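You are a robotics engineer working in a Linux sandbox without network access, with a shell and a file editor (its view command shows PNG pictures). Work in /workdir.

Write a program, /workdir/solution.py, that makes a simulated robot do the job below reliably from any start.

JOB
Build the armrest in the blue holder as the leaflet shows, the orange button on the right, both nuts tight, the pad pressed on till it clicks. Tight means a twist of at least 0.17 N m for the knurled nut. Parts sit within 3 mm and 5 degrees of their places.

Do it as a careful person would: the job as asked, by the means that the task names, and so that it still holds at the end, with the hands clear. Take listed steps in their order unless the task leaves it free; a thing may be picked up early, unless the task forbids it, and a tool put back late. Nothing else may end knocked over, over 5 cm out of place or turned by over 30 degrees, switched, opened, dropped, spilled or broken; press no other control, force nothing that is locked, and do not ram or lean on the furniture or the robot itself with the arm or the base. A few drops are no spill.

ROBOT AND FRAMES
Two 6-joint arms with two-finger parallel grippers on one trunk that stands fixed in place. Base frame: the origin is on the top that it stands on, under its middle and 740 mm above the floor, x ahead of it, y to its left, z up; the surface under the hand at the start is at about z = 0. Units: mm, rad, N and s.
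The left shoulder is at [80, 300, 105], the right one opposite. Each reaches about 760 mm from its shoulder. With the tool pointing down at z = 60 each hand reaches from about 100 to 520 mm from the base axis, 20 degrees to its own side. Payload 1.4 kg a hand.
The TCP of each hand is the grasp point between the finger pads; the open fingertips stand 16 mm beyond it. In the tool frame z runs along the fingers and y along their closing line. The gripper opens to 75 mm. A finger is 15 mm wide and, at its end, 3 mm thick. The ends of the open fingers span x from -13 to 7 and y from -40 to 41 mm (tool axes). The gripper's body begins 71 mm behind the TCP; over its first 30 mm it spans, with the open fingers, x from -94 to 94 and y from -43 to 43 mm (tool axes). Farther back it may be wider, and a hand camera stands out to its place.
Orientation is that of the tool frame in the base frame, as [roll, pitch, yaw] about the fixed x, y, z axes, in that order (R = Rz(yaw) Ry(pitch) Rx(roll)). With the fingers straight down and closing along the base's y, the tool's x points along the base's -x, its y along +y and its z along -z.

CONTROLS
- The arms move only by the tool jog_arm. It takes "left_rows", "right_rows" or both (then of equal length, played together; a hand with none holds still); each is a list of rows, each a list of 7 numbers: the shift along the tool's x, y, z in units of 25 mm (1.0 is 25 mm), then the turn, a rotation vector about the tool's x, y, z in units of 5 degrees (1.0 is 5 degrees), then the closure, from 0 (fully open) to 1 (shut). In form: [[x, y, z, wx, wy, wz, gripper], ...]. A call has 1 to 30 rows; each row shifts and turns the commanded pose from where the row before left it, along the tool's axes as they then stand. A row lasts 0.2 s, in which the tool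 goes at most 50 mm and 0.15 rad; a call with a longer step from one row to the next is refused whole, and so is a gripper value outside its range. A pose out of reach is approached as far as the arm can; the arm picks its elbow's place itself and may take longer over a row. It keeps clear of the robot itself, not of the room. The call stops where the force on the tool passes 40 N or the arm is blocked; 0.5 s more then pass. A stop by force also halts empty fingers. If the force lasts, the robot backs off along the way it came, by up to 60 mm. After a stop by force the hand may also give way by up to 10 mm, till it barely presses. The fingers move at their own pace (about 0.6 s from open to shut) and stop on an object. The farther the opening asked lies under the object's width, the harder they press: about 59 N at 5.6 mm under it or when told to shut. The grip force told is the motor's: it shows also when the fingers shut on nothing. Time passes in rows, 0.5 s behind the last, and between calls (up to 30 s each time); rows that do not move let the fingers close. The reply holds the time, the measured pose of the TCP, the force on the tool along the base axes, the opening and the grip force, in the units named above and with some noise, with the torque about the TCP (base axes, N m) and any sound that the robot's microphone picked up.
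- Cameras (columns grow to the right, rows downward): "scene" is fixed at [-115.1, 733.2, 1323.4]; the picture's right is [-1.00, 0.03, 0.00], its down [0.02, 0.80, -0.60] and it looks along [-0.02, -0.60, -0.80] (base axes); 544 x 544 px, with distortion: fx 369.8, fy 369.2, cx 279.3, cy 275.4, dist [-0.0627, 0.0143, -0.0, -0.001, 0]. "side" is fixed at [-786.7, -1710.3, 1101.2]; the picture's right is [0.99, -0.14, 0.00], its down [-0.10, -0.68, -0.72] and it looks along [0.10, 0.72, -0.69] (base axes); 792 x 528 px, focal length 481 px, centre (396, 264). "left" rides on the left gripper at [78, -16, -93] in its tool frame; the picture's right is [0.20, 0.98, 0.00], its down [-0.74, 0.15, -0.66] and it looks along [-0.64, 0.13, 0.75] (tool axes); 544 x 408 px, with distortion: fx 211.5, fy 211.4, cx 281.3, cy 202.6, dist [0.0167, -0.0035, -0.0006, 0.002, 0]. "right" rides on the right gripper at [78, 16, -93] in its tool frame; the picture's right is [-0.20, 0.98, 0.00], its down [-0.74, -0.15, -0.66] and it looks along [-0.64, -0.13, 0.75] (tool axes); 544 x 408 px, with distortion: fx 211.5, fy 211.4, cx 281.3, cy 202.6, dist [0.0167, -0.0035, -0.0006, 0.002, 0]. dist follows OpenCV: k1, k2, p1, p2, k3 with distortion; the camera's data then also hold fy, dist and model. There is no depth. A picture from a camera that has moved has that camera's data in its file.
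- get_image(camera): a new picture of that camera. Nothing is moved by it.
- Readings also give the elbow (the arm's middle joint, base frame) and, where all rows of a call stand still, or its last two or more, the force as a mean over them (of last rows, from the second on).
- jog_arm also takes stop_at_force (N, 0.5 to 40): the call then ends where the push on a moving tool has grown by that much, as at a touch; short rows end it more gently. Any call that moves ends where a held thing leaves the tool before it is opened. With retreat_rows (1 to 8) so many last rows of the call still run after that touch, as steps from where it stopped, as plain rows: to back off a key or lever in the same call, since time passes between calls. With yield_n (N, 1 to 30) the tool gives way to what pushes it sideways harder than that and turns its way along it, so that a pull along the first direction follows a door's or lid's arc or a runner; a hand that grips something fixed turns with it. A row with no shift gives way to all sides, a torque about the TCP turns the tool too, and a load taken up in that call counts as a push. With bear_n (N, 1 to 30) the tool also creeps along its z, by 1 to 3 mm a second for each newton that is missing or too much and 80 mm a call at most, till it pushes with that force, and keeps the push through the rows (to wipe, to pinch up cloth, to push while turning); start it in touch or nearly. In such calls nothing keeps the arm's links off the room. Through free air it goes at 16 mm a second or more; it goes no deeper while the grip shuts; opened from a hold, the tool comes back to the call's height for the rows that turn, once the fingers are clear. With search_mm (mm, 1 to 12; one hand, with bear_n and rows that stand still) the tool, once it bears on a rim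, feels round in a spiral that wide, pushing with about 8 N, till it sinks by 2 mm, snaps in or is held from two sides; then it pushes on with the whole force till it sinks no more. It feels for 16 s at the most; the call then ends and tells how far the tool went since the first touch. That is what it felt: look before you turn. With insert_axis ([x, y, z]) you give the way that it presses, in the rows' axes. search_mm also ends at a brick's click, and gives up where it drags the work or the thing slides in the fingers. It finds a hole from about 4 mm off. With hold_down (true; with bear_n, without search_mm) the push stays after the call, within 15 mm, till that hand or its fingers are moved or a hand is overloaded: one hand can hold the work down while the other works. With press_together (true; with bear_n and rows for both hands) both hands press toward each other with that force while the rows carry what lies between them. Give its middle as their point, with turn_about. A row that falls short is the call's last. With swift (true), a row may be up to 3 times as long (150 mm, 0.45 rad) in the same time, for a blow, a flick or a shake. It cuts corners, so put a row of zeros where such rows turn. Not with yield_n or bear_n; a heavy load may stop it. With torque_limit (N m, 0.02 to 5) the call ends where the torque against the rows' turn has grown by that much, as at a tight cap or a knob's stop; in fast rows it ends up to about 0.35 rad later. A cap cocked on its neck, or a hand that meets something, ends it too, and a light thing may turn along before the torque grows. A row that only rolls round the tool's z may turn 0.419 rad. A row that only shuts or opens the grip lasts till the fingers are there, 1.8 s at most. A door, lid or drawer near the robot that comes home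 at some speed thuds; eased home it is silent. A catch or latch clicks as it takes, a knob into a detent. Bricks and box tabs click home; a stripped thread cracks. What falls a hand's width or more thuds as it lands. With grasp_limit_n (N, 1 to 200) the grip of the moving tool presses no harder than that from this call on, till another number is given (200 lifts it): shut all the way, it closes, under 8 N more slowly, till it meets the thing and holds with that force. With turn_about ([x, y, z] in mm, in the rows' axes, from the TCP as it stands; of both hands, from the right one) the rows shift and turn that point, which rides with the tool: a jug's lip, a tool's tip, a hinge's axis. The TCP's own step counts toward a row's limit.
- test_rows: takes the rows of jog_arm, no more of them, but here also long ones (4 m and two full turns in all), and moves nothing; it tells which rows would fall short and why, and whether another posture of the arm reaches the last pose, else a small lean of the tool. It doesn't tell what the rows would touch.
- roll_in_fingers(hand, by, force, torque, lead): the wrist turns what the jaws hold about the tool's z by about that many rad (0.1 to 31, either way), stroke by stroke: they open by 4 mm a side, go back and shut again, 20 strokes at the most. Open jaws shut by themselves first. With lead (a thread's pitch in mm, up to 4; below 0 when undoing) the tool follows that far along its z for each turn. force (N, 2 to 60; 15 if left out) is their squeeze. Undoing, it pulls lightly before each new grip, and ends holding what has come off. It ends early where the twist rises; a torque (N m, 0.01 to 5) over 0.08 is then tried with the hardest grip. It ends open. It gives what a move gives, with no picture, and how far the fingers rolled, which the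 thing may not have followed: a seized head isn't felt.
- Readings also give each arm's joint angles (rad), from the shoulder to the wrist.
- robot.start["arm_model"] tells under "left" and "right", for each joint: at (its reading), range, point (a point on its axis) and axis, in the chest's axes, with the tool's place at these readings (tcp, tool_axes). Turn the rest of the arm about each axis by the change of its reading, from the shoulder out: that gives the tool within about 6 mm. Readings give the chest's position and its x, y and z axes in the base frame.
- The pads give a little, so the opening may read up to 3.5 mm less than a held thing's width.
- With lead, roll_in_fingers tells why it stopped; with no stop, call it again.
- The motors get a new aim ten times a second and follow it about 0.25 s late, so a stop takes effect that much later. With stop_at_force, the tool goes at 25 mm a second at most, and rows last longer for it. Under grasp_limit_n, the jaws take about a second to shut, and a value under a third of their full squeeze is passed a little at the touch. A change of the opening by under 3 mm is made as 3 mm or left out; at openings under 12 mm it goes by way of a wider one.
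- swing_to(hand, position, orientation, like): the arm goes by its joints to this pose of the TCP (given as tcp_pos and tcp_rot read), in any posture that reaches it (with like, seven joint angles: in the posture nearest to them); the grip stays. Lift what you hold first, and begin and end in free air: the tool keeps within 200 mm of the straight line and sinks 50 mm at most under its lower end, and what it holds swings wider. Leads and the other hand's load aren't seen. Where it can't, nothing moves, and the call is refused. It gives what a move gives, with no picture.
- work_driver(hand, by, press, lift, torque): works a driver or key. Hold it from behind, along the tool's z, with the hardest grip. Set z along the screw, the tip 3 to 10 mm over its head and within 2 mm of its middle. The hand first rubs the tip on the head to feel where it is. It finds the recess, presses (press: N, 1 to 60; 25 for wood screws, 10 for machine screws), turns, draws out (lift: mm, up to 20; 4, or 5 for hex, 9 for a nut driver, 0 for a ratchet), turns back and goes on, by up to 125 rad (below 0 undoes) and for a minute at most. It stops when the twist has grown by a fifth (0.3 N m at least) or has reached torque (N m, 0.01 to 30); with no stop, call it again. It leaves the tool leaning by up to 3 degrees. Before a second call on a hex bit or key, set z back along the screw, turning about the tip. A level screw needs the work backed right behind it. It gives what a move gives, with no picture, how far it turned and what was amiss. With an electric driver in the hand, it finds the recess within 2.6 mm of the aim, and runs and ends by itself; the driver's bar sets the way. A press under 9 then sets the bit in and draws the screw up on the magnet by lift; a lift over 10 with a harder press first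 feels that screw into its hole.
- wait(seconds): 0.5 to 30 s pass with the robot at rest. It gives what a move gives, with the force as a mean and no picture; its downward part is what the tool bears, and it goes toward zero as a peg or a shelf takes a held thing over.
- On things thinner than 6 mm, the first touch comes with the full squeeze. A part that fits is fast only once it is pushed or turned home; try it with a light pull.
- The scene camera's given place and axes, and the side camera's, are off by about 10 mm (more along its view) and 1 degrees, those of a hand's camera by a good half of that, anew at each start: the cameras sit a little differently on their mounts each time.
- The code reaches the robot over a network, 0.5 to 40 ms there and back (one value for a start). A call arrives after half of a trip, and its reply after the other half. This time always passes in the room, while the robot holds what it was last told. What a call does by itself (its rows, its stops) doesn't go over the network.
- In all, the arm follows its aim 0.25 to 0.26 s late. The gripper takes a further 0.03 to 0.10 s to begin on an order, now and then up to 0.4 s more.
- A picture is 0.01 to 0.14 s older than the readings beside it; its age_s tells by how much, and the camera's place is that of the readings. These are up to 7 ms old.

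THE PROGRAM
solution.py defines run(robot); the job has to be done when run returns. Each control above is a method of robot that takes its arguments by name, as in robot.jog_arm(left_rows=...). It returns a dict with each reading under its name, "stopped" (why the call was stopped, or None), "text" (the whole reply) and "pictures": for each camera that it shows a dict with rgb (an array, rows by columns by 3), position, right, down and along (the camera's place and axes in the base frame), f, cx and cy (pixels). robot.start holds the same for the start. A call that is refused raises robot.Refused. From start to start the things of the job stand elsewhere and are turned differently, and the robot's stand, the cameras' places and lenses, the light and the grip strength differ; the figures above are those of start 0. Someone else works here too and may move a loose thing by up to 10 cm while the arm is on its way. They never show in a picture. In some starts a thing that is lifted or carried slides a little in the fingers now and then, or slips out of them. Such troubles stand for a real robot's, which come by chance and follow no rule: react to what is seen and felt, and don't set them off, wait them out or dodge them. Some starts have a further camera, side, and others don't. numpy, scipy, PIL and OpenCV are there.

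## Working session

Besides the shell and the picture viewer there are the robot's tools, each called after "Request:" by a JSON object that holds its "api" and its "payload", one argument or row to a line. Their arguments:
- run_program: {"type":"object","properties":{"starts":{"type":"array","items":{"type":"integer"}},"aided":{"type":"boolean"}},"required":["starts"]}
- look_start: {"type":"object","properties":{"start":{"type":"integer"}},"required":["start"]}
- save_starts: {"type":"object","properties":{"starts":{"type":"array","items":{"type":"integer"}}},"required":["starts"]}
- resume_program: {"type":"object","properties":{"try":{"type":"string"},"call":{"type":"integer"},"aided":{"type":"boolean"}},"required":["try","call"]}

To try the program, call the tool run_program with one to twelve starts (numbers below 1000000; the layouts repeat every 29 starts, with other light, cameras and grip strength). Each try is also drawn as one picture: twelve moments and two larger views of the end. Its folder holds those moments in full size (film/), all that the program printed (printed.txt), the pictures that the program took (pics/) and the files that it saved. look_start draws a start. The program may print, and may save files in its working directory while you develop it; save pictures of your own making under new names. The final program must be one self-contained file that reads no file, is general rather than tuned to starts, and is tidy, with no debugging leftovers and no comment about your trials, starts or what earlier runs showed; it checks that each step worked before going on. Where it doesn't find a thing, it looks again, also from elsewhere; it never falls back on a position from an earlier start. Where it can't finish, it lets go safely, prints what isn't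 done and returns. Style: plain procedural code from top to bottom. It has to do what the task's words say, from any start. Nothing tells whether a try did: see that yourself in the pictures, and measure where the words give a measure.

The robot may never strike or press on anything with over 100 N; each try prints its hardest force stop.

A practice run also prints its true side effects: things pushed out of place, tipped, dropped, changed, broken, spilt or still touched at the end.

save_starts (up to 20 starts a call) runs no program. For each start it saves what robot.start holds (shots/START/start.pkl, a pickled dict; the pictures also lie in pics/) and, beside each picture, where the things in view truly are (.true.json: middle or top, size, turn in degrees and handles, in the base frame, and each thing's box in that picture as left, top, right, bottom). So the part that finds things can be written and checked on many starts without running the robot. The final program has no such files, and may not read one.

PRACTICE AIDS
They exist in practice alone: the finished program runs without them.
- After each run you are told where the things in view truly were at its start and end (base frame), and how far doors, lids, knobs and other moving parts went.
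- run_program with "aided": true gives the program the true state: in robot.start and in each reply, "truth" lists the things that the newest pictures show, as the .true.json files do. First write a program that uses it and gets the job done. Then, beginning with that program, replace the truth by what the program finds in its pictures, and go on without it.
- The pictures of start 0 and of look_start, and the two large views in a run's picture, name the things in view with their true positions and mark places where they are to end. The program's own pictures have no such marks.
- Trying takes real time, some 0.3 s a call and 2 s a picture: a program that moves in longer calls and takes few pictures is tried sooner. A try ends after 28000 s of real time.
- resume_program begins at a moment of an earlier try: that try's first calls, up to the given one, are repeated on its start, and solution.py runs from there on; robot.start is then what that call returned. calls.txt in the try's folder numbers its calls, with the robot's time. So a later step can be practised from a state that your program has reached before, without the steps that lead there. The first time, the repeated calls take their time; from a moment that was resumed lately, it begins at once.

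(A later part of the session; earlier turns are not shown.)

View /workdir/view/a.png

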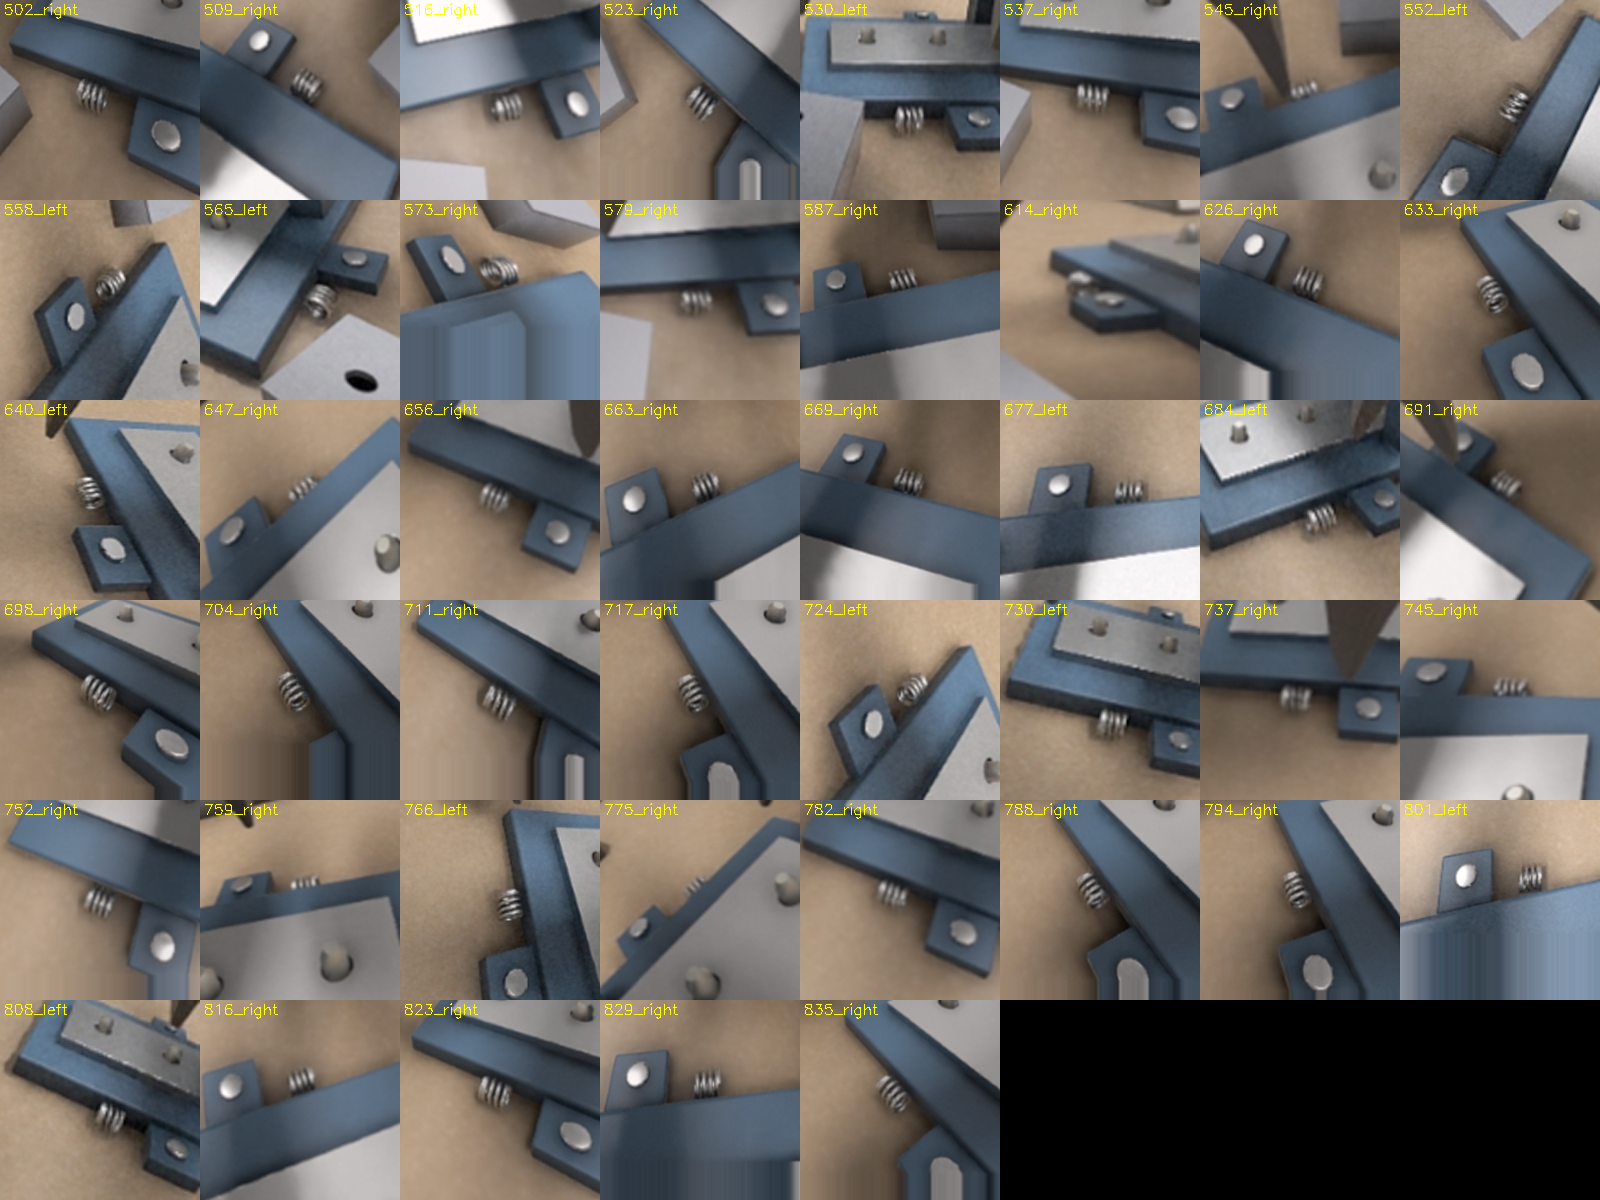

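```bash
cd /workdir; ls; wc -l src/*; ls runs | tail -30
```

```text
dev
final_051.py
final_054.py
final_057.py
pics
runs
shots
solution.py
src
src_bak_049
src_bak_051
src_bak_054
src_bak_056
src_bak_057
start0
view
   169 src/a_geo.py
    89 src/b_shapes.py
    76 src/c_parts.py
   352 src/d_arm.py
   369 src/e_see.py
   275 src/f_find.py
   178 src/g_plan.py
    62 src/h_steer.py
   193 src/h_z_look.py
   381 src/i_handle.py
    87 src/j_nuts.py
   236 src/k_job.py
  2467 total
054_start191
054_start192
054_start193
054_start194
054_start195
054_start196
054_start197
054_start198
054_start199
054_start200
055_start192
055_start194
055_start198
056_start192
056_start194
056_start195
056_start197
056_start198
056_start201
056_start202
057_start203
057_start204
057_start205
057_start206
057_start207
057_start208
057_start209
057_start210
057_start211
057_start212
```

```bash
cd /workdir; cat src/g_plan.py
```

```text
# ---------------------------------------------------------------- choosing grips

BACK_OFF, RISKY = 42., 30.
SIGHT_LINE = np.linspace(CAMERA_PLACE, (0, 0, 12), 15)[5:-2]
SPARES = np.array([18., 12., 6.])  # by how much the fingers open beyond a part: the widest that there is room for
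SWING_LOAD = 2.  # kg mm about the closing line that cost one unit, since they make a part swing in the fingers


def opening_for(width, spare=SPARES[0]):
    return min(width + spare, FULL_OPENING)


def backed(T, by=BACK_OFF):
    """The tool drawn back along its fingers."""
    return shifted(T, -by * T[..., :3, 2])


def spun(shape, pose):
    """All poses in which the shape looks the same, along a new last batch axis."""
    return pose[..., None, :, :] @ frame(R=turn(2, np.arange(shape.spins) * 2 * np.pi / shape.spins))


def ease(room, radii):
    """The room round spheres as a share of what they should have: little for a fingertip, more for the bulk."""
    return (room / np.minimum(1 + .6 * radii, 12)).min(-1)


def grips(shape):
    """The ways to grip a shape that stay clear of it: a table of hand, width, dislike and tool pose on the shape."""
    found, closing = [], (turn(2, -np.pi / 2), np.eye(3), turn(0, np.pi / 2))
    for hand, place in itertools.product(HANDS, shape.sites):
        flips = (0, np.pi) if shape.spins == 1 or place.axis == 2 else (0,)
        near = norm(shape.at - place.point) < 45
        leans = np.arange(72 // (shape.spins if place.axis == 2 else 1)) * 5 * DEG
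        R = np.concatenate([closing[place.axis] @ turn(2, flip) @ turn(1, leans) for flip in flips])
        holds, balls = frame(place.point - R @ (-1, 0, place.bite), R), hand_balls(hand, opening_for(place.width))
        centres = carry(np.array([holds, backed(holds, BACK_OFF / 2), backed(holds)]), balls[:, :3])
        clear = ease(depth(shape.pieces, centres) - balls[:, 3], balls[:, 3]).min(0)
        eyes = carry(holds, [CAMERA_PLACE * (1, MIRROR[hand], 1)])
        sights = unit(eyes - shape.at[near])
        facing = np.maximum((sights * shape.n1[near]).sum(-1), (sights * shape.n2[near]).sum(-1)).max(1)
        dislikes = place.dislike + np.interp(facing, (.03, .1, .17), (RISKY, 3, 0))  # seen end on, it shows no swing
        found += [(hand, place.width, dislike + 1 / min(room, 1), hold)
                  for room, dislike, hold in zip(clear, dislikes, holds) if room > .5]
    return np.array(found, [("hand", "U5"), ("width", float), ("dislike", float), ("hold", float, (4, 4))])


def along_path(tools, path):
    """The tool poses drawn back and raised by each pair of distances on the path, along a new first axis."""
    return np.array([shifted(backed(tools, back), UP * rise) for back, rise in path])


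def awkwardness(hand, tools, path, opening, things, mass=0.):
    """A cost for the path at each tool pose: over RISKY if it is barely within reach or clear, infinite if it is not.

    It costs more if the mass makes the arm sag far, if the camera's view is barred or if the hand was stopped there.
    """
    flat = tools.reshape(-1, 4, 4)
    cost = np.full(len(flat), np.inf)
    able = np.flatnonzero(carry(flat, np.array([(86., 0, -104), (-80, 0, -72)]))[..., 2].min(1) > 18)
    able = able[joint_margin(hand, solve_joints(hand, flat[able])) > 0]
    for batch in np.array_split(able, len(able) // 300 + 1):
        q = solve_joints(hand, along_path(flat[batch], path))
        margin = joint_margin(hand, q).min(0)
        batch, q, margin = batch[margin > .03], q[:, margin > .03], margin[margin > .03]
        centres, radii = arm_balls(hand, q, opening)
        room = ease(room_to(things, centres, radii), radii).min(0)
        clear = room > .2
        room = np.minimum(room[clear], robot_room(hand, q[:, clear], centres[:, clear], radii, PARKED).min(0) / 20)
        risk = RISKY * (room < .45) + RISKY * (margin[clear] < .06)
        sag = mass / 9.81e-3 * (load_torque(hand, q[0, clear], np.array([0, 0, 0, 1.])) ** 2 / STIFFNESS).sum(-1)
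        blind = room_to(things, carry(flat[batch[clear]], SIGHT_LINE * (1, MIRROR[hand], 1)), 3., -np.inf).min(-1) < 0
        cramp = 1 / room.clip(.1, 1.5) + .15 / margin[clear].clip(None, .35)
        cost[batch[clear]] = np.where(room > .2, cramp + risk + (sag / 40) ** 4 + 3 * blind, np.inf)
    marks = np.array([(0., 0, 0), (0, 0, -80), (0, 60, 0)])
    for stop in state.arms[hand].stops:
        cost[able] += 6 * np.exp(-(norm(carry(flat[able], marks) - carry(stop, marks)).max(-1) / 80) ** 2)
    return cost.reshape(tools.shape[:-2])


def hold_costs(shape, choices, poses, things, rise=40., spare=SPARES[0]):
    """The cost of each grip for a shape at these poses and their likes, if it comes from or goes up by rise."""
    path, likes = ((0, 0), (BACK_OFF / 2, 0), (BACK_OFF, 0), (0, rise / 2), (0, rise)), spun(shape, poses)
    levers = np.cross(choices["hold"][:, :3, 1], shape.centre - carry(choices["hold"], [(0, 0, 5)])[:, 0])
    costs = abs(likes[..., 2, :3] @ levers.T) * shape.mass / SWING_LOAD
    for hand, width in np.unique(choices[["hand", "width"]]):
        same = (choices["hand"] == hand) & (choices["width"] == width)
        tools = likes[..., None, :, :] @ choices["hold"][same]
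        costs[..., same] += awkwardness(hand, tools, path, opening_for(width, spare), things, shape.mass)
    return costs


def seat_costs(shape, choices, goal, things, rise):
    """The cost of each grip at the seat, where the fingers may have to open less than usual."""
    wide, narrow = (hold_costs(shape, choices, goal, things, rise, spare).min(0) for spare in SPARES[[0, -1]])
    return np.minimum(wide, narrow + 6)


def free_spots(thing, count, kinds):
    """Random poses for the thing on free parts of the table, in the ways to rest that have these numbers."""
    rests, kinds = np.array(thing.shape.rests), state.rng.choice(kinds, 24 * count)
    places = state.rng.uniform((130, -450, 0), (540, 450, 0), (len(kinds), 3))
    poses = frame(places, turn(2, state.rng.uniform(0, 2 * np.pi, len(kinds)))) @ rests[kinds]
    outlines = carry(poses, thing.shape.outline[::3])
    room = np.minimum(room_to(standing(thing) + FOOT_PLATES, outlines, 0., -np.inf),
                      room_to([state.things["holder"]], outlines, 14., -np.inf))
    on_table = depth([state.table], outlines[..., :2]).max(-1) < -10
    return poses[on_table & (room.min(-1) > 25) & (norm(outlines[..., :2]).min(-1) > 100)][:count]


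def stopovers(thing, choices, ends, things, count, tipped):
    """Free spots at which a grip that suits one end of the move (given by its costs there) suits the spot, too.

    An upright thing stays upright unless it may be tipped.
    """
    like_now, chosen = rest_like(thing.shape, thing.pose), []
    spots = free_spots(thing, count * 6, [0, like_now, *range(len(thing.shape.rests) if like_now or tipped else 1)])
    for costs in ends:
        able = np.flatnonzero(costs < costs.min() + RISKY / 2)
        few = choices[state.rng.permutation(able)[:max(3, 24 // thing.shape.spins)]]
        chosen += list(np.argsort(hold_costs(thing.shape, few, spots, things).min((1, 2)))[:count // 2])
    return list(spots[np.unique(chosen)])


def new_move(shape, choice, costs, goal):
    """A move with that grip, on whichever of the shape's like sides costs least; the last one has no goal."""
    hold = spun(shape, np.eye(4))[costs.argmin()] @ choice["hold"]
    return SimpleNamespace(hand=str(choice["hand"]), width=choice["width"], hold=hold, goal=goal)


def plan_move(thing, goal, rise, later):
    """The first move of the easiest way to the goal, which may lead over places where the thing is gripped anew.

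    If the things as they will stand later are given, the thing is only to be set aside until then.
    """
    shape, choices, now = thing.shape, grips(thing.shape), standing(thing)
    always = now + [other for other in later if not any(other is present for present in now)]
    taking = hold_costs(shape, choices, thing.pose, now)
    poses, costs = [thing.pose, goal], [taking.min(0), seat_costs(shape, choices, goal, later or now, rise)]
    if not np.isfinite(np.min(costs, 1)).all():
        raise Trouble(f"no hand can take the {thing.name} to its seat")
    for count, enough in ((0, 8), (30, 14), (50, 24), (80, 45), (120, np.inf)):
        if count:
            wanted = count // (4 if shape.spins == ROUND else 1)
            spots = stopovers(thing, choices, costs[:2], always, wanted, tipped=count > 50)
            spots += state.stopovers.pop(thing.name, [])
            for batch in np.array_split(np.array(spots), len(spots) // 10 + 1):
                tipping = 6 * (thing.pose[2, 2] - batch[:, 2, 2:3]).clip(0)
                costs += list(hold_costs(shape, choices, batch, always).min(1) + tipping)
            poses += spots
        table = np.array(costs)
        moves = np.array([(row + table + choices["dislike"]).min(1) for row in table])
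        moves[1, 0] += np.inf if later else 0
        lengths, onward = dijkstra(moves, indices=1, return_predecessors=True)
        if lengths[0] < enough:
            break
    else:
        raise Trouble(f"no grip on the {thing.name} leads to its seat")
    best = (table[0] + table[onward[0]] + choices["dislike"]).argmin()
    state.stopovers[thing.name] = [poses[onward[onward[0]]]] if onward[onward[0]] > 1 else []
    return new_move(shape, choices[best], taking[:, best], poses[onward[0]] if onward[0] > 1 else None)


def plan_tipping(thing, goal, rise):
    """The move that lays the thing on its side where it is easiest to take on to the goal, its other end up."""
    shape, choices, things = thing.shape, grips(thing.shape), standing(thing)
    taking, seating = hold_costs(shape, choices, thing.pose, things), seat_costs(shape, choices, goal, things, rise)
    spots, costs = free_spots(thing, 24, [1]), []
    for spot in spots:
        down, up = hold_costs(shape, choices, np.array([spot, half_turned(shape, spot, axis=0)]), things).min(1)
        costs.append(taking.min(0) + choices["dislike"] + down + min((up + choices["dislike"] + seating).min(), RISKY))
    if not np.isfinite(costs).any():
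        raise Trouble(f"no hand can lay the {thing.name} on its side")
    spot, best = np.unravel_index(np.argmin(costs), np.shape(costs))
    print("  tipping", np.min(costs), spots[spot][:3, 3], choices[best]["hand"], choices[best]["hold"][2, :3])  #DBG
    return new_move(shape, choices[best], taking[:, best], spots[spot])
```

```bash
cd /workdir; cat src/h_steer.py src/i_handle.py
```

```text
# ---------------------------------------------------------------- fine moves

JOINT_SETS = np.array(list(itertools.product((0., 1.), repeat=6)))[1:]


def glide(hand, by, about_point=None, step=9., **options):
    """Shifts and turns the tool by a nudge about a point, on a straight line."""
    arm = state.arms[hand]
    pivot = frame(arm.pose[:3, 3] if about_point is None else about_point)
    count = int(max(norm(by[:3]) / step, norm(by[3:]) / .09)) + 1
    poses = [nudged(pivot, by * (i + 1) / count) @ inverse(pivot) @ arm.pose for i in range(count)]
    q = solve_joints(hand, np.array(poses))
    if joint_margin(hand, q).min() < .02:
        raise Trouble(f"the {hand} arm cannot reach that far")
    return drive(hand, motor_angles(hand, q, arm.way), **options)


def trim(hand, by, point, tolerance, **options):
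    """Makes a small nudge with those joints alone that get nearest to it, since each one lands a little off."""
    arm = state.arms[hand]
    J, wanted = jacobian(hand, arm.q, point) / tolerance[:, None], by / tolerance
    chosen = J * JOINT_SETS[:, None]
    across = chosen.transpose(0, 2, 1)
    moves = np.linalg.solve(across @ chosen + np.eye(6) * 150, (across @ wanted)[..., None])[..., 0]
    costs = ((wanted - moves @ J.T) ** 2).sum(1) + JOINT_SETS @ ((J * LANDING_SPREAD) ** 2).sum(0)
    move = moves[costs.argmin()]
    slack = (np.sign(move) - arm.way) * abs(np.sign(move)) * arm.errors[SLACK]
    count = int(min(norm(by[:3]) / 3, 3)) + 2
    return drive(hand, np.linspace(arm.motors, arm.motors + move - slack, count)[1:], **options)


def steer(hand, goal, tolerance, tries=4):
    """Brings the tool to a pose close by, to within the tolerance (mm, rad) as far as the readings tell."""
    arm = state.arms[hand]
    for _ in range(tries):
        error = gap(arm.pose, goal)
        if (abs(error) < tolerance).all():
            return
        if glide(hand, error) if norm(error[:3]) > 7 else trim(hand, error, arm.pose[:3, 3], tolerance):
            raise Trouble(f"the {hand} hand met something")


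def set_fingers(hand, opening, **options):
    """Opens or shuts the fingers; returns the width between them."""
    arm = state.arms[hand]
    arm.closure = float(np.clip(1 - opening / FULL_OPENING, 0, 1))
    play(hand, still(hand, 1), **options)
    return arm.opening


def park(hand):
    """Takes the arm out of the way; if it finds no way, the other arm makes room first."""
    if abs(state.arms[hand].q - PARKED).max() > .15:
        try:
            travel(hand, PARKED)
        except Trouble:
            if state.arms[OTHER[hand]].load:
                raise
            travel(OTHER[hand], PARKED)
            travel(hand, PARKED)


# ---------------------------------------------------------------- watching

IN_HAND, SLIP = (2.5, 1.5, 2.5, 2.5, 4, 2.5), (6, .3, 6, .5, 6, .5)
ON_SEAT, NEW_STANCE, SAME_STANCE = (.5, .5, .2, .2, .2, .4), (3, .45), (1.2, .25)
BETWEEN_PADS = np.array([0., 0., 5.])


def assembly():
    """The holder and the parts that have been fitted, the last one first."""
    return [state.things[name] for name in ["holder", *state.fitted][::-1]]


def share_seen(shot, thing, point, radius):
    """The share of the thing's edges round about a point that the camera sees."""
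    weights = thing.shape.length / (1 + (norm(carry(pose_in(shot, thing), thing.shape.at) - point) / radius) ** 4)
    return weights[visible_edges(shot, thing)[0]].sum() / weights.sum()


def take_post(hand, base, joint, tool_poses, first_eye):
    """Puts this hand where its camera sees the joint from another side than the first eye does.

    It keeps clear of the other hand at those poses.
    """
    worker = state.arms[OTHER[hand]]
    thing, first_sight = worker.load, unit(joint - first_eye)
    centres, radii = padded(*arm_balls(worker.hand, solve_joints(worker.hand, np.array(tool_poses)), FULL_OPENING))
    swept = np.column_stack([centres.reshape(-1, 3), np.tile(radii, len(centres))])
    outline = carry(np.array(tool_poses) @ thing.pose, thing.shape.outline).reshape(-1, 3)
    swept = np.vstack([swept, np.c_[outline, np.full(len(outline), 12)]])
    for distances in ((130, 220), (190, 300), (280, 420)):
        q, sights = viewpoints(hand, joint[None], distances, 300)
        clear = room_between(*padded(*arm_balls(hand, q, state.arms[hand].opening)), swept) > 5
        q, sights = q[clear], sights[clear]
        sideways = np.cross(unit(sights), first_sight)
        worth = (norm(sideways) + 2 * abs(sideways[:, 2])) * norm(sights[:, :2]) / norm(sights) ** 2
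        ranked = []
        for i in np.argsort(-worth)[:30]:
            shot = virtual_shot(hand, q[i])
            seen = [share_seen(shot, part, joint, 10 + thing.shape.reach / 2) for part in (thing, base)]
            ranked.append((worth[i] * np.prod(seen), i))
        for merit, i in sorted(ranked, reverse=True)[:3]:
            try:
                if merit > 0:
                    return travel(hand, q[i])
            except Trouble:
                continue
    return None


def fit_at_assembly(shots, thing, spread, fresh):
    """Fits a thing, and the cameras' places, to pictures that show it near the assembly."""
    built = [part for part in assembly() if part is not thing]
    for shot in shots if fresh else ():
        align(shot, built)
    fit(shots, [thing, *built], [spread] + [ON_SEAT] * len(built), (7, 6, 5, 4, 3, 2, 2) if fresh else (5, 3, 2, 2),
        NEW_STANCE if fresh else SAME_STANCE, blind=.3)


def as_reached(shot, pose):
    """A pose that the picture shows, in terms of the joint readings of the arm that took it."""
    stance = shot.stances[shot.hand]
    return linkage(shot.hand, stance.q)[2] @ inverse(stance.pose) @ pose


# ---------------------------------------------------------------- picking up and setting down

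GRIP_TOLERANCE = np.array([1.5, 1.5, 1.2, .03, .03, .03])


def back_off(hand, opening, by=BACK_OFF):
    """Opens the fingers and draws them back."""
    arm = state.arms[hand]
    set_fingers(hand, opening)
    while by > 5 and joint_margin(hand, solve_joints(hand, backed(arm.pose, by))) < .03:
        by -= 8
    glide(hand, gap(arm.pose, backed(arm.pose, by)), step=14)


def unload(hand):
    """Counts the hand as empty; returns what it held."""
    arm = state.arms[hand]
    thing, arm.load, arm.burden = arm.load, None, np.zeros(4)
    thing.pose, thing.hand = arm.pose @ thing.pose, None
    return thing


def check_grip(hand):
    """Gives the held thing up for lost if the fingers have shut."""
    arm = state.arms[hand]
    if arm.opening < arm.grip * .4:
        thing = unload(hand)
        forget(thing, [thing.origin, thing.pose[:3, 3]])
        raise Trouble(f"the {thing.name} has slipped out of the fingers")


def pick_up(thing, move):
    """Grips the thing as planned and lifts it."""
    hand, arm = move.hand, state.arms[move.hand]
    park(OTHER[hand])
    hold, expected = move.hold, thing.pose
    arm.closure = 1 - opening_for(move.width) / FULL_OPENING
    travel(hand, solve_joints(hand, backed(thing.pose @ hold)))
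    for stand_off in (12, 0):
        shot = take(hand)
        recover([shot], thing, thing.spread, (3, 3, 1.5, .3, .3, 1), [thing.pose], .55)
        shown, length = support([shot], thing)
        print("  pick", thing.name, np.array((shown, length)), gap(expected, thing.pose) / (1, 1, 1, DEG, DEG, DEG), state.robot.n)  #DBG
        if shown < (.2 if thing.shape.coiled else .48) and length > 30:
            thing.pose = expected
            raise Trouble(f"the {thing.name} is not where it was")
        thing.pose, arm.stance.drift = as_reached(shot, thing.pose), np.zeros(6)
        steer(hand, backed(thing.pose @ hold, stand_off), GRIP_TOLERANCE * (1 + stand_off / 6))
    arm.grip = set_fingers(hand, 0)
    print("  width", arm.grip, gap(arm.pose, thing.pose @ hold))  #DBG
    if not max(move.width - 4.5, 2) < arm.grip < move.width + 2:
        back_off(hand, max(opening_for(move.width), min(arm.grip + 8, FULL_OPENING)))
        raise Trouble(f"the {thing.name} is not between the fingers")
    thing.origin, held = thing.pose[:3, 3], inverse(arm.pose) @ thing.pose
    thing.pose = shifted(inverse(hold), (held @ hold)[:3, 3] * (1, 0, 1))
    thing.hand, thing.aslant, arm.load = hand, False, thing
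    arm.burden = thing.shape.mass * np.r_[carry(thing.pose, thing.shape.centre), 1]
    forget_lag(arm, LOAD_FIGURE)
    glide(hand, np.r_[0, 0, 36, 0, 0, 0.])
    look_at_load(hand)


def look_at_load(hand, shots=None):
    """Measures, by default with the hand's own camera, how the held thing sits; returns how far it has slid."""
    check_grip(hand)
    arm = state.arms[hand]
    thing, before = arm.load, arm.load.pose
    swings = np.array((0, 0, 14, -14, 28, -28, 42, -42, 56, -56, 70, -70, 84, -84)) * DEG
    guesses = frame(BETWEEN_PADS, turn(1, swings)) @ frame(-BETWEEN_PADS) @ before
    recover(shots or [take(hand)], thing, IN_HAND, SLIP, [] if thing.shape.coiled else guesses, .72)
    arm.burden = thing.shape.mass * np.r_[carry(thing.pose, thing.shape.centre), 1]
    print("  in hand", round(thing.support, 2), gap(before, thing.pose) / (1, 1, 1, DEG, DEG, DEG), state.robot.n)  #DBG
    return norm(carry(thing.pose, thing.shape.corners) - carry(before, thing.shape.corners)).max()


def let_go(hand):
    """Opens the fingers round the held thing and draws them back."""
    arm = state.arms[hand]
    check_grip(hand)
    arm.burden = np.zeros(4)
    drive(hand, arm.motors[None])
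    others, openings = standing(), [opening_for(arm.grip + 1, spare) for spare in SPARES]
    unload(hand)
    rooms = [ease(room_to(others, centres, radii, -np.inf), radii)
             for centres, radii in (arm_balls(hand, arm.q, opening) for opening in openings)]
    back_off(hand, openings[(np.minimum(rooms, .45) + SPARES / 100).argmax()])


def costs_at(hand, goals, rise):
    """How awkward it is to lower the held thing by rise onto each of the goals and to let go of it there."""
    arm = state.arms[hand]
    tools, path = goals @ inverse(arm.load.pose), ((0, 0), (BACK_OFF, 0), (0, rise))
    return awkwardness(hand, tools, path, arm.opening + 7, standing(), arm.load.shape.mass)


def aim_for(hand, goal, rise):
    """Of the like poses of the held thing at the goal, the one that suits the arm best."""
    thing = state.arms[hand].load
    goals = spun(thing.shape, goal)
    tools = along_path(goals @ inverse(thing.pose), ((0, 0), (0, rise)))
    margins = joint_margin(hand, solve_joints(hand, tools)).min(0)
    if margins.max() < .02:
        raise Trouble(f"the {thing.name} is held in a way that does not suit its place")
    costs = np.min([costs_at(hand, shifted(goals, UP * short), rise - short) + 4 * short for short in (0, 2.5, 5)], 0)
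    return goals[costs.argmin() if np.isfinite(costs.min()) else margins.argmax()]


def hover(hand, goal, rise, more=(0,)):
    """Carries the held thing to rise above the goal, or more if it can; returns the like of the goal that it chose."""
    thing = state.arms[hand].load
    for _ in range(4):
        goal = aim_for(hand, goal, rise)
        q = solve_joints(hand, shifted(goal, UP * np.add(rise, more)[:, None]) @ inverse(thing.pose))
        travel(hand, q[joint_margin(hand, q) > .02][0])
        if look_at_load(hand) < 8:
            return goal
    raise Trouble(f"the {thing.name} keeps sliding in the fingers")


def set_on_table(hand, spot):
    """Lowers the held thing until the table bears it and lets go."""
    arm = state.arms[hand]
    park(OTHER[hand])
    thing, spot = arm.load, hover(hand, spot, 25)
    steer(hand, shifted(spot, UP * 5) @ inverse(thing.pose), GRIP_TOLERANCE * 1.5)
    glide(hand, gap(arm.pose, shifted(spot, UP * -3) @ inverse(thing.pose)), step=4, free=False)
    print("  on table", gap(arm.pose @ thing.pose, spot))  #DBG
    let_go(hand)
    thing.pose, thing.spread = shifted(spot, (thing.pose - spot)[:3, 3] * (1, 1, 0)), ON_TABLE


def lift_clear(hand):
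    """Lifts the held thing off whatever it is on."""
    arm, rises = state.arms[hand], np.arange(0., 140, 5)
    look_at_load(hand)
    tools = shifted(arm.pose, UP * rises[:, None])
    room = room_to(standing(), carry(tools @ arm.load.pose, arm.load.shape.outline), 0.).min(-1)
    room[joint_margin(hand, solve_joints(hand, tools)) < .03] = -np.inf
    if room[0] < 8 and np.isfinite(room.max()):
        glide(hand, np.r_[UP * rises[room.clip(None, 8).argmax()], 0, 0, 0], free=False)


def put_down(hand):
    """Sets the held thing on a free part of the table; if the grip allows no better, aslant, to settle by itself."""
    thing = state.arms[hand].load
    lift_clear(hand)
    for slant in (0, 20, 40, 70):
        spots = free_spots(thing, 200, range(len(thing.shape.rests)))
        axes = turn(2, state.rng.uniform(0, 2 * np.pi, len(spots)))
        spots = frame(spots[:, :3, 3], axes @ turn(0, slant * DEG) @ axes.transpose(0, 2, 1) @ spots[:, :3, :3])
        spots = shifted(spots, -UP * carry(spots, thing.shape.corners)[..., 2:].min(1))
        costs = costs_at(hand, spun(thing.shape, spots), 25).min(-1) - 4 * spots[:, 2, 2]
        if costs.min() < RISKY / 2:
            set_on_table(hand, spots[costs.argmin()])
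            return slant and forget(thing, [thing.pose[:3, 3]])
    raise Trouble(f"there is no place to put the {thing.name} down")


# ---------------------------------------------------------------- guiding a part onto its seat

def worst_support(shots, things):
    """The support for the things in that picture which shows enough of them and bears them out least."""
    shown, lengths = np.array([[support([shot], thing) for thing in things] for shot in shots]).T
    return ((shown * lengths).sum(0) / (lengths.sum(0) + 1e-6))[lengths.sum(0) > 40].min(initial=1.)


def nearer_or_farther(thing, pose, by):
    """The pose of a held thing, shifted along the line of sight of the hand's own camera, which can hardly tell."""
    return shifted(pose, by * unit(carry(pose, thing.shape.middle) - state.arms[thing.hand].mount[:3, 3]))


def find_coil(shots, thing):
    """Moves a held spring along its own camera's line of sight to where the other pictures show it best."""
    start, ranked = thing.pose, []
    for by in np.arange(-5., 6):
        thing.pose = nearer_or_farther(thing, start, by)
        shown, length = support(shots[1:], thing)
        ranked.append((shown * length / (length + 10) - .02 * abs(by), by))
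    thing.pose = nearer_or_farther(thing, start, max(ranked)[1])
    fit_at_assembly(shots, thing, np.multiply(IN_HAND, .5), fresh=False)


def locate(hand, shots, fresh):
    """Fits the held thing and the assembly to pictures, the hand's own one first; returns how well they agree."""
    thing, stances = state.arms[hand].load, [shot.stances[shot.hand] for shot in shots]
    parts = [thing, *assembly()]

    def estimate():
        return [part.pose for part in parts], [stance.drift for stance in stances]

    def go_back_to(poses, drifts):
        for part, pose in zip(parts, poses):
            part.pose = pose
        for stance, drift in zip(stances, drifts):
            stance.drift = drift
        for shot in shots:
            place_shot(shot)

    if thing.shape.coiled and not fresh:  # its outline is so vague that fit after fit would wander off
        thing.pose = thing.first_seen
    best = first = -1, *estimate()
    for attempt in range(3):
        if attempt == 1:
            go_back_to(first[1], [0 * drift for drift in first[2]])
        if attempt == 2 and not thing.shape.coiled:
            look_at_load(hand, shots)
        for shot in shots[1:] if attempt == 2 else ():
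            align(shot, [thing], 11)
        fit_at_assembly(shots, thing, np.multiply(IN_HAND, .5), fresh or attempt)
        merit = min(worst_support(shots, [thing]) + .3 * thing.shape.coiled, worst_support(shots, assembly()) + .05)
        if merit - .04 * attempt > best[0]:
            best = merit - .04 * attempt, *estimate()
        go_back_to(*best[1:])
        if best[0] > .64:
            break
    if fresh and thing.shape.coiled:
        find_coil(shots, thing)
        thing.first_seen = thing.pose
    return best[0]


def bring_over(hand, base, step):
    """Takes the held thing to just above the base and posts the other hand to watch; returns the seat on the base."""
    arm, watcher = state.arms[hand], OTHER[hand]
    low = hover(hand, shifted(base.pose @ step.seat, UP * step.stop), step.entry + 7 - step.stop, (25, 15, 5, 0))
    seat, tool = shifted(low, -UP * step.stop), low @ inverse(arm.load.pose)
    height, joint = (arm.pose @ arm.load.pose - seat)[2, 3], seat[:3, 3] + UP * step.entry
    steer(hand, shifted(tool, UP * (min(step.entry + 12, height) - step.stop)), GRIP_TOLERANCE * 3)
    seat, shots = inverse(base.pose) @ seat, [take(hand)]
    for _ in range(1 if support(shots, base)[1] > 80 else 2):
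        take_post(watcher, base, joint, [arm.pose, tool, backed(tool)], shots[-1].pose[:3, 3])
        shots.append(take(watcher))
    return seat, shots


def measure(hand, base, seat, first_shots=None):
    """Looks with both cameras; returns the nudge that would seat the held thing, and where that thing is."""
    check_grip(hand)
    thing, shots = state.arms[hand].load, first_shots or [take(hand), take(OTHER[hand])]
    merit = locate(hand, shots, fresh=bool(first_shots))
    now = pose_in(shots[0], thing)
    error = gap(now, base.pose @ seat)
    print("  guide", thing.name, (error / (1, 1, 1, DEG, DEG, DEG)).round(1), [[float(round(support([s], t)[0], 2)) for s in shots] for t in (thing, base)], round(merit, 2), state.robot.n)  #DBG
    if merit < (.3 if thing.shape.coiled else .42):
        raise Trouble(f"the pictures do not show clearly where the {thing.name} is")
    if norm(error[:2]) > 30 or norm(error[3:5]) > 14 * DEG:
        raise Trouble(f"the {thing.name} has slid in the fingers")
    return error, now[:3, 3]


def enter(hand, base, seat, step, shots):
    """Lines the held thing up above the point where it meets the base, and lowers it a little beyond that point."""
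    shape = state.arms[hand].load.shape
    tolerance = np.array([step.play, step.play, 2.5, .02, .02, .1 if shape.spins == ROUND else step.play / shape.reach])
    for attempt in range(12):
        error, point = measure(hand, base, shifted(seat, (step.ahead, 0, 0)), None if attempt else shots)
        high = -error[2] > step.entry + 7
        ready = attempt and not high and (abs(error / tolerance)[[0, 1, 3, 4, 5]] < 1 + attempt / 8).all()
        error[2] += max(step.entry - 7, step.stop) if ready else step.entry + 3.5
        tolerance[2] = 1.2 if high else 2.5
        if trim(hand, error, point, tolerance, free=not ready and error[2] < 2.5):
            break
        if ready:
            return
    raise Trouble(f"the {step.name} cannot be lined up")


def lower(hand, base, seat, step):
    """Lowers the held thing along its guide as long as it follows; returns whether it got down, and its height."""
    lowest, eased, stalls, leeway = np.inf, False, 0, 3. if state.arms[hand].load.shape.coiled else 6.5
    for _ in range(10):
        error, point = measure(hand, base, seat)
        height, aside = -error[2], norm(error[:2])
        stalled, inside = height > lowest - .5, height < step.entry - 2.5
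        if aside < leeway and height < step.stop + (min(4, step.entry / 3) if stalled else 1.2):
            return True, height
        stalls = stalls + 1 if stalled else 0
        if aside > (2 + step.play + (step.entry - height) / 30 if inside else 1.5 * step.play) or stalls > 4 * inside:
            break
        askew = inside and norm(error[3:5]) > .025 and not eased
        down = 0 if askew else min(height - step.stop + 3, 8 + (step.entry - height) * .6 if inside else 4)
        lowest, eased = min(lowest, height), askew
        if glide(hand, np.r_[error[:2], -down, error[3:]], point, step=5, free=False):
            raise Trouble(f"the {step.name} was stopped on its way down")
    return False, height


def slide_on(hand, base, seat, step, shots):
    """Lines the held thing up and lowers it as far as the step says, backing up where it meets the rim."""
    thing = state.arms[hand].load
    for attempt, by in enumerate((0, 2.5, -5)):
        if attempt and thing.shape.coiled:
            thing.first_seen = nearer_or_farther(thing, thing.first_seen, by)
        enter(hand, base, seat, step, None if attempt else shots)
        down, height = lower(hand, base, seat, step)
        if down:
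            return
        glide(hand, np.r_[UP * (step.entry + 9 - height), 0, 0, 0], free=False)
    raise Trouble(f"the {step.name} does not go onto the {step.base}")


def guide_on(hand, step):
    """Guides the held thing onto its base and lets go; after a failure the other hand watches from elsewhere."""
    base = state.things[step.base]
    for tries_left in (2, 1, 0):
        seat, shots = bring_over(hand, base, step)
        try:
            slide_on(hand, base, seat, step, shots)
            return let_go(hand)
        except Trouble as trouble:
            if not (tries_left and state.arms[hand].load):
                raise
            print(f"Trying again: {trouble}.")
            lift_clear(hand)
            park(OTHER[hand])
```

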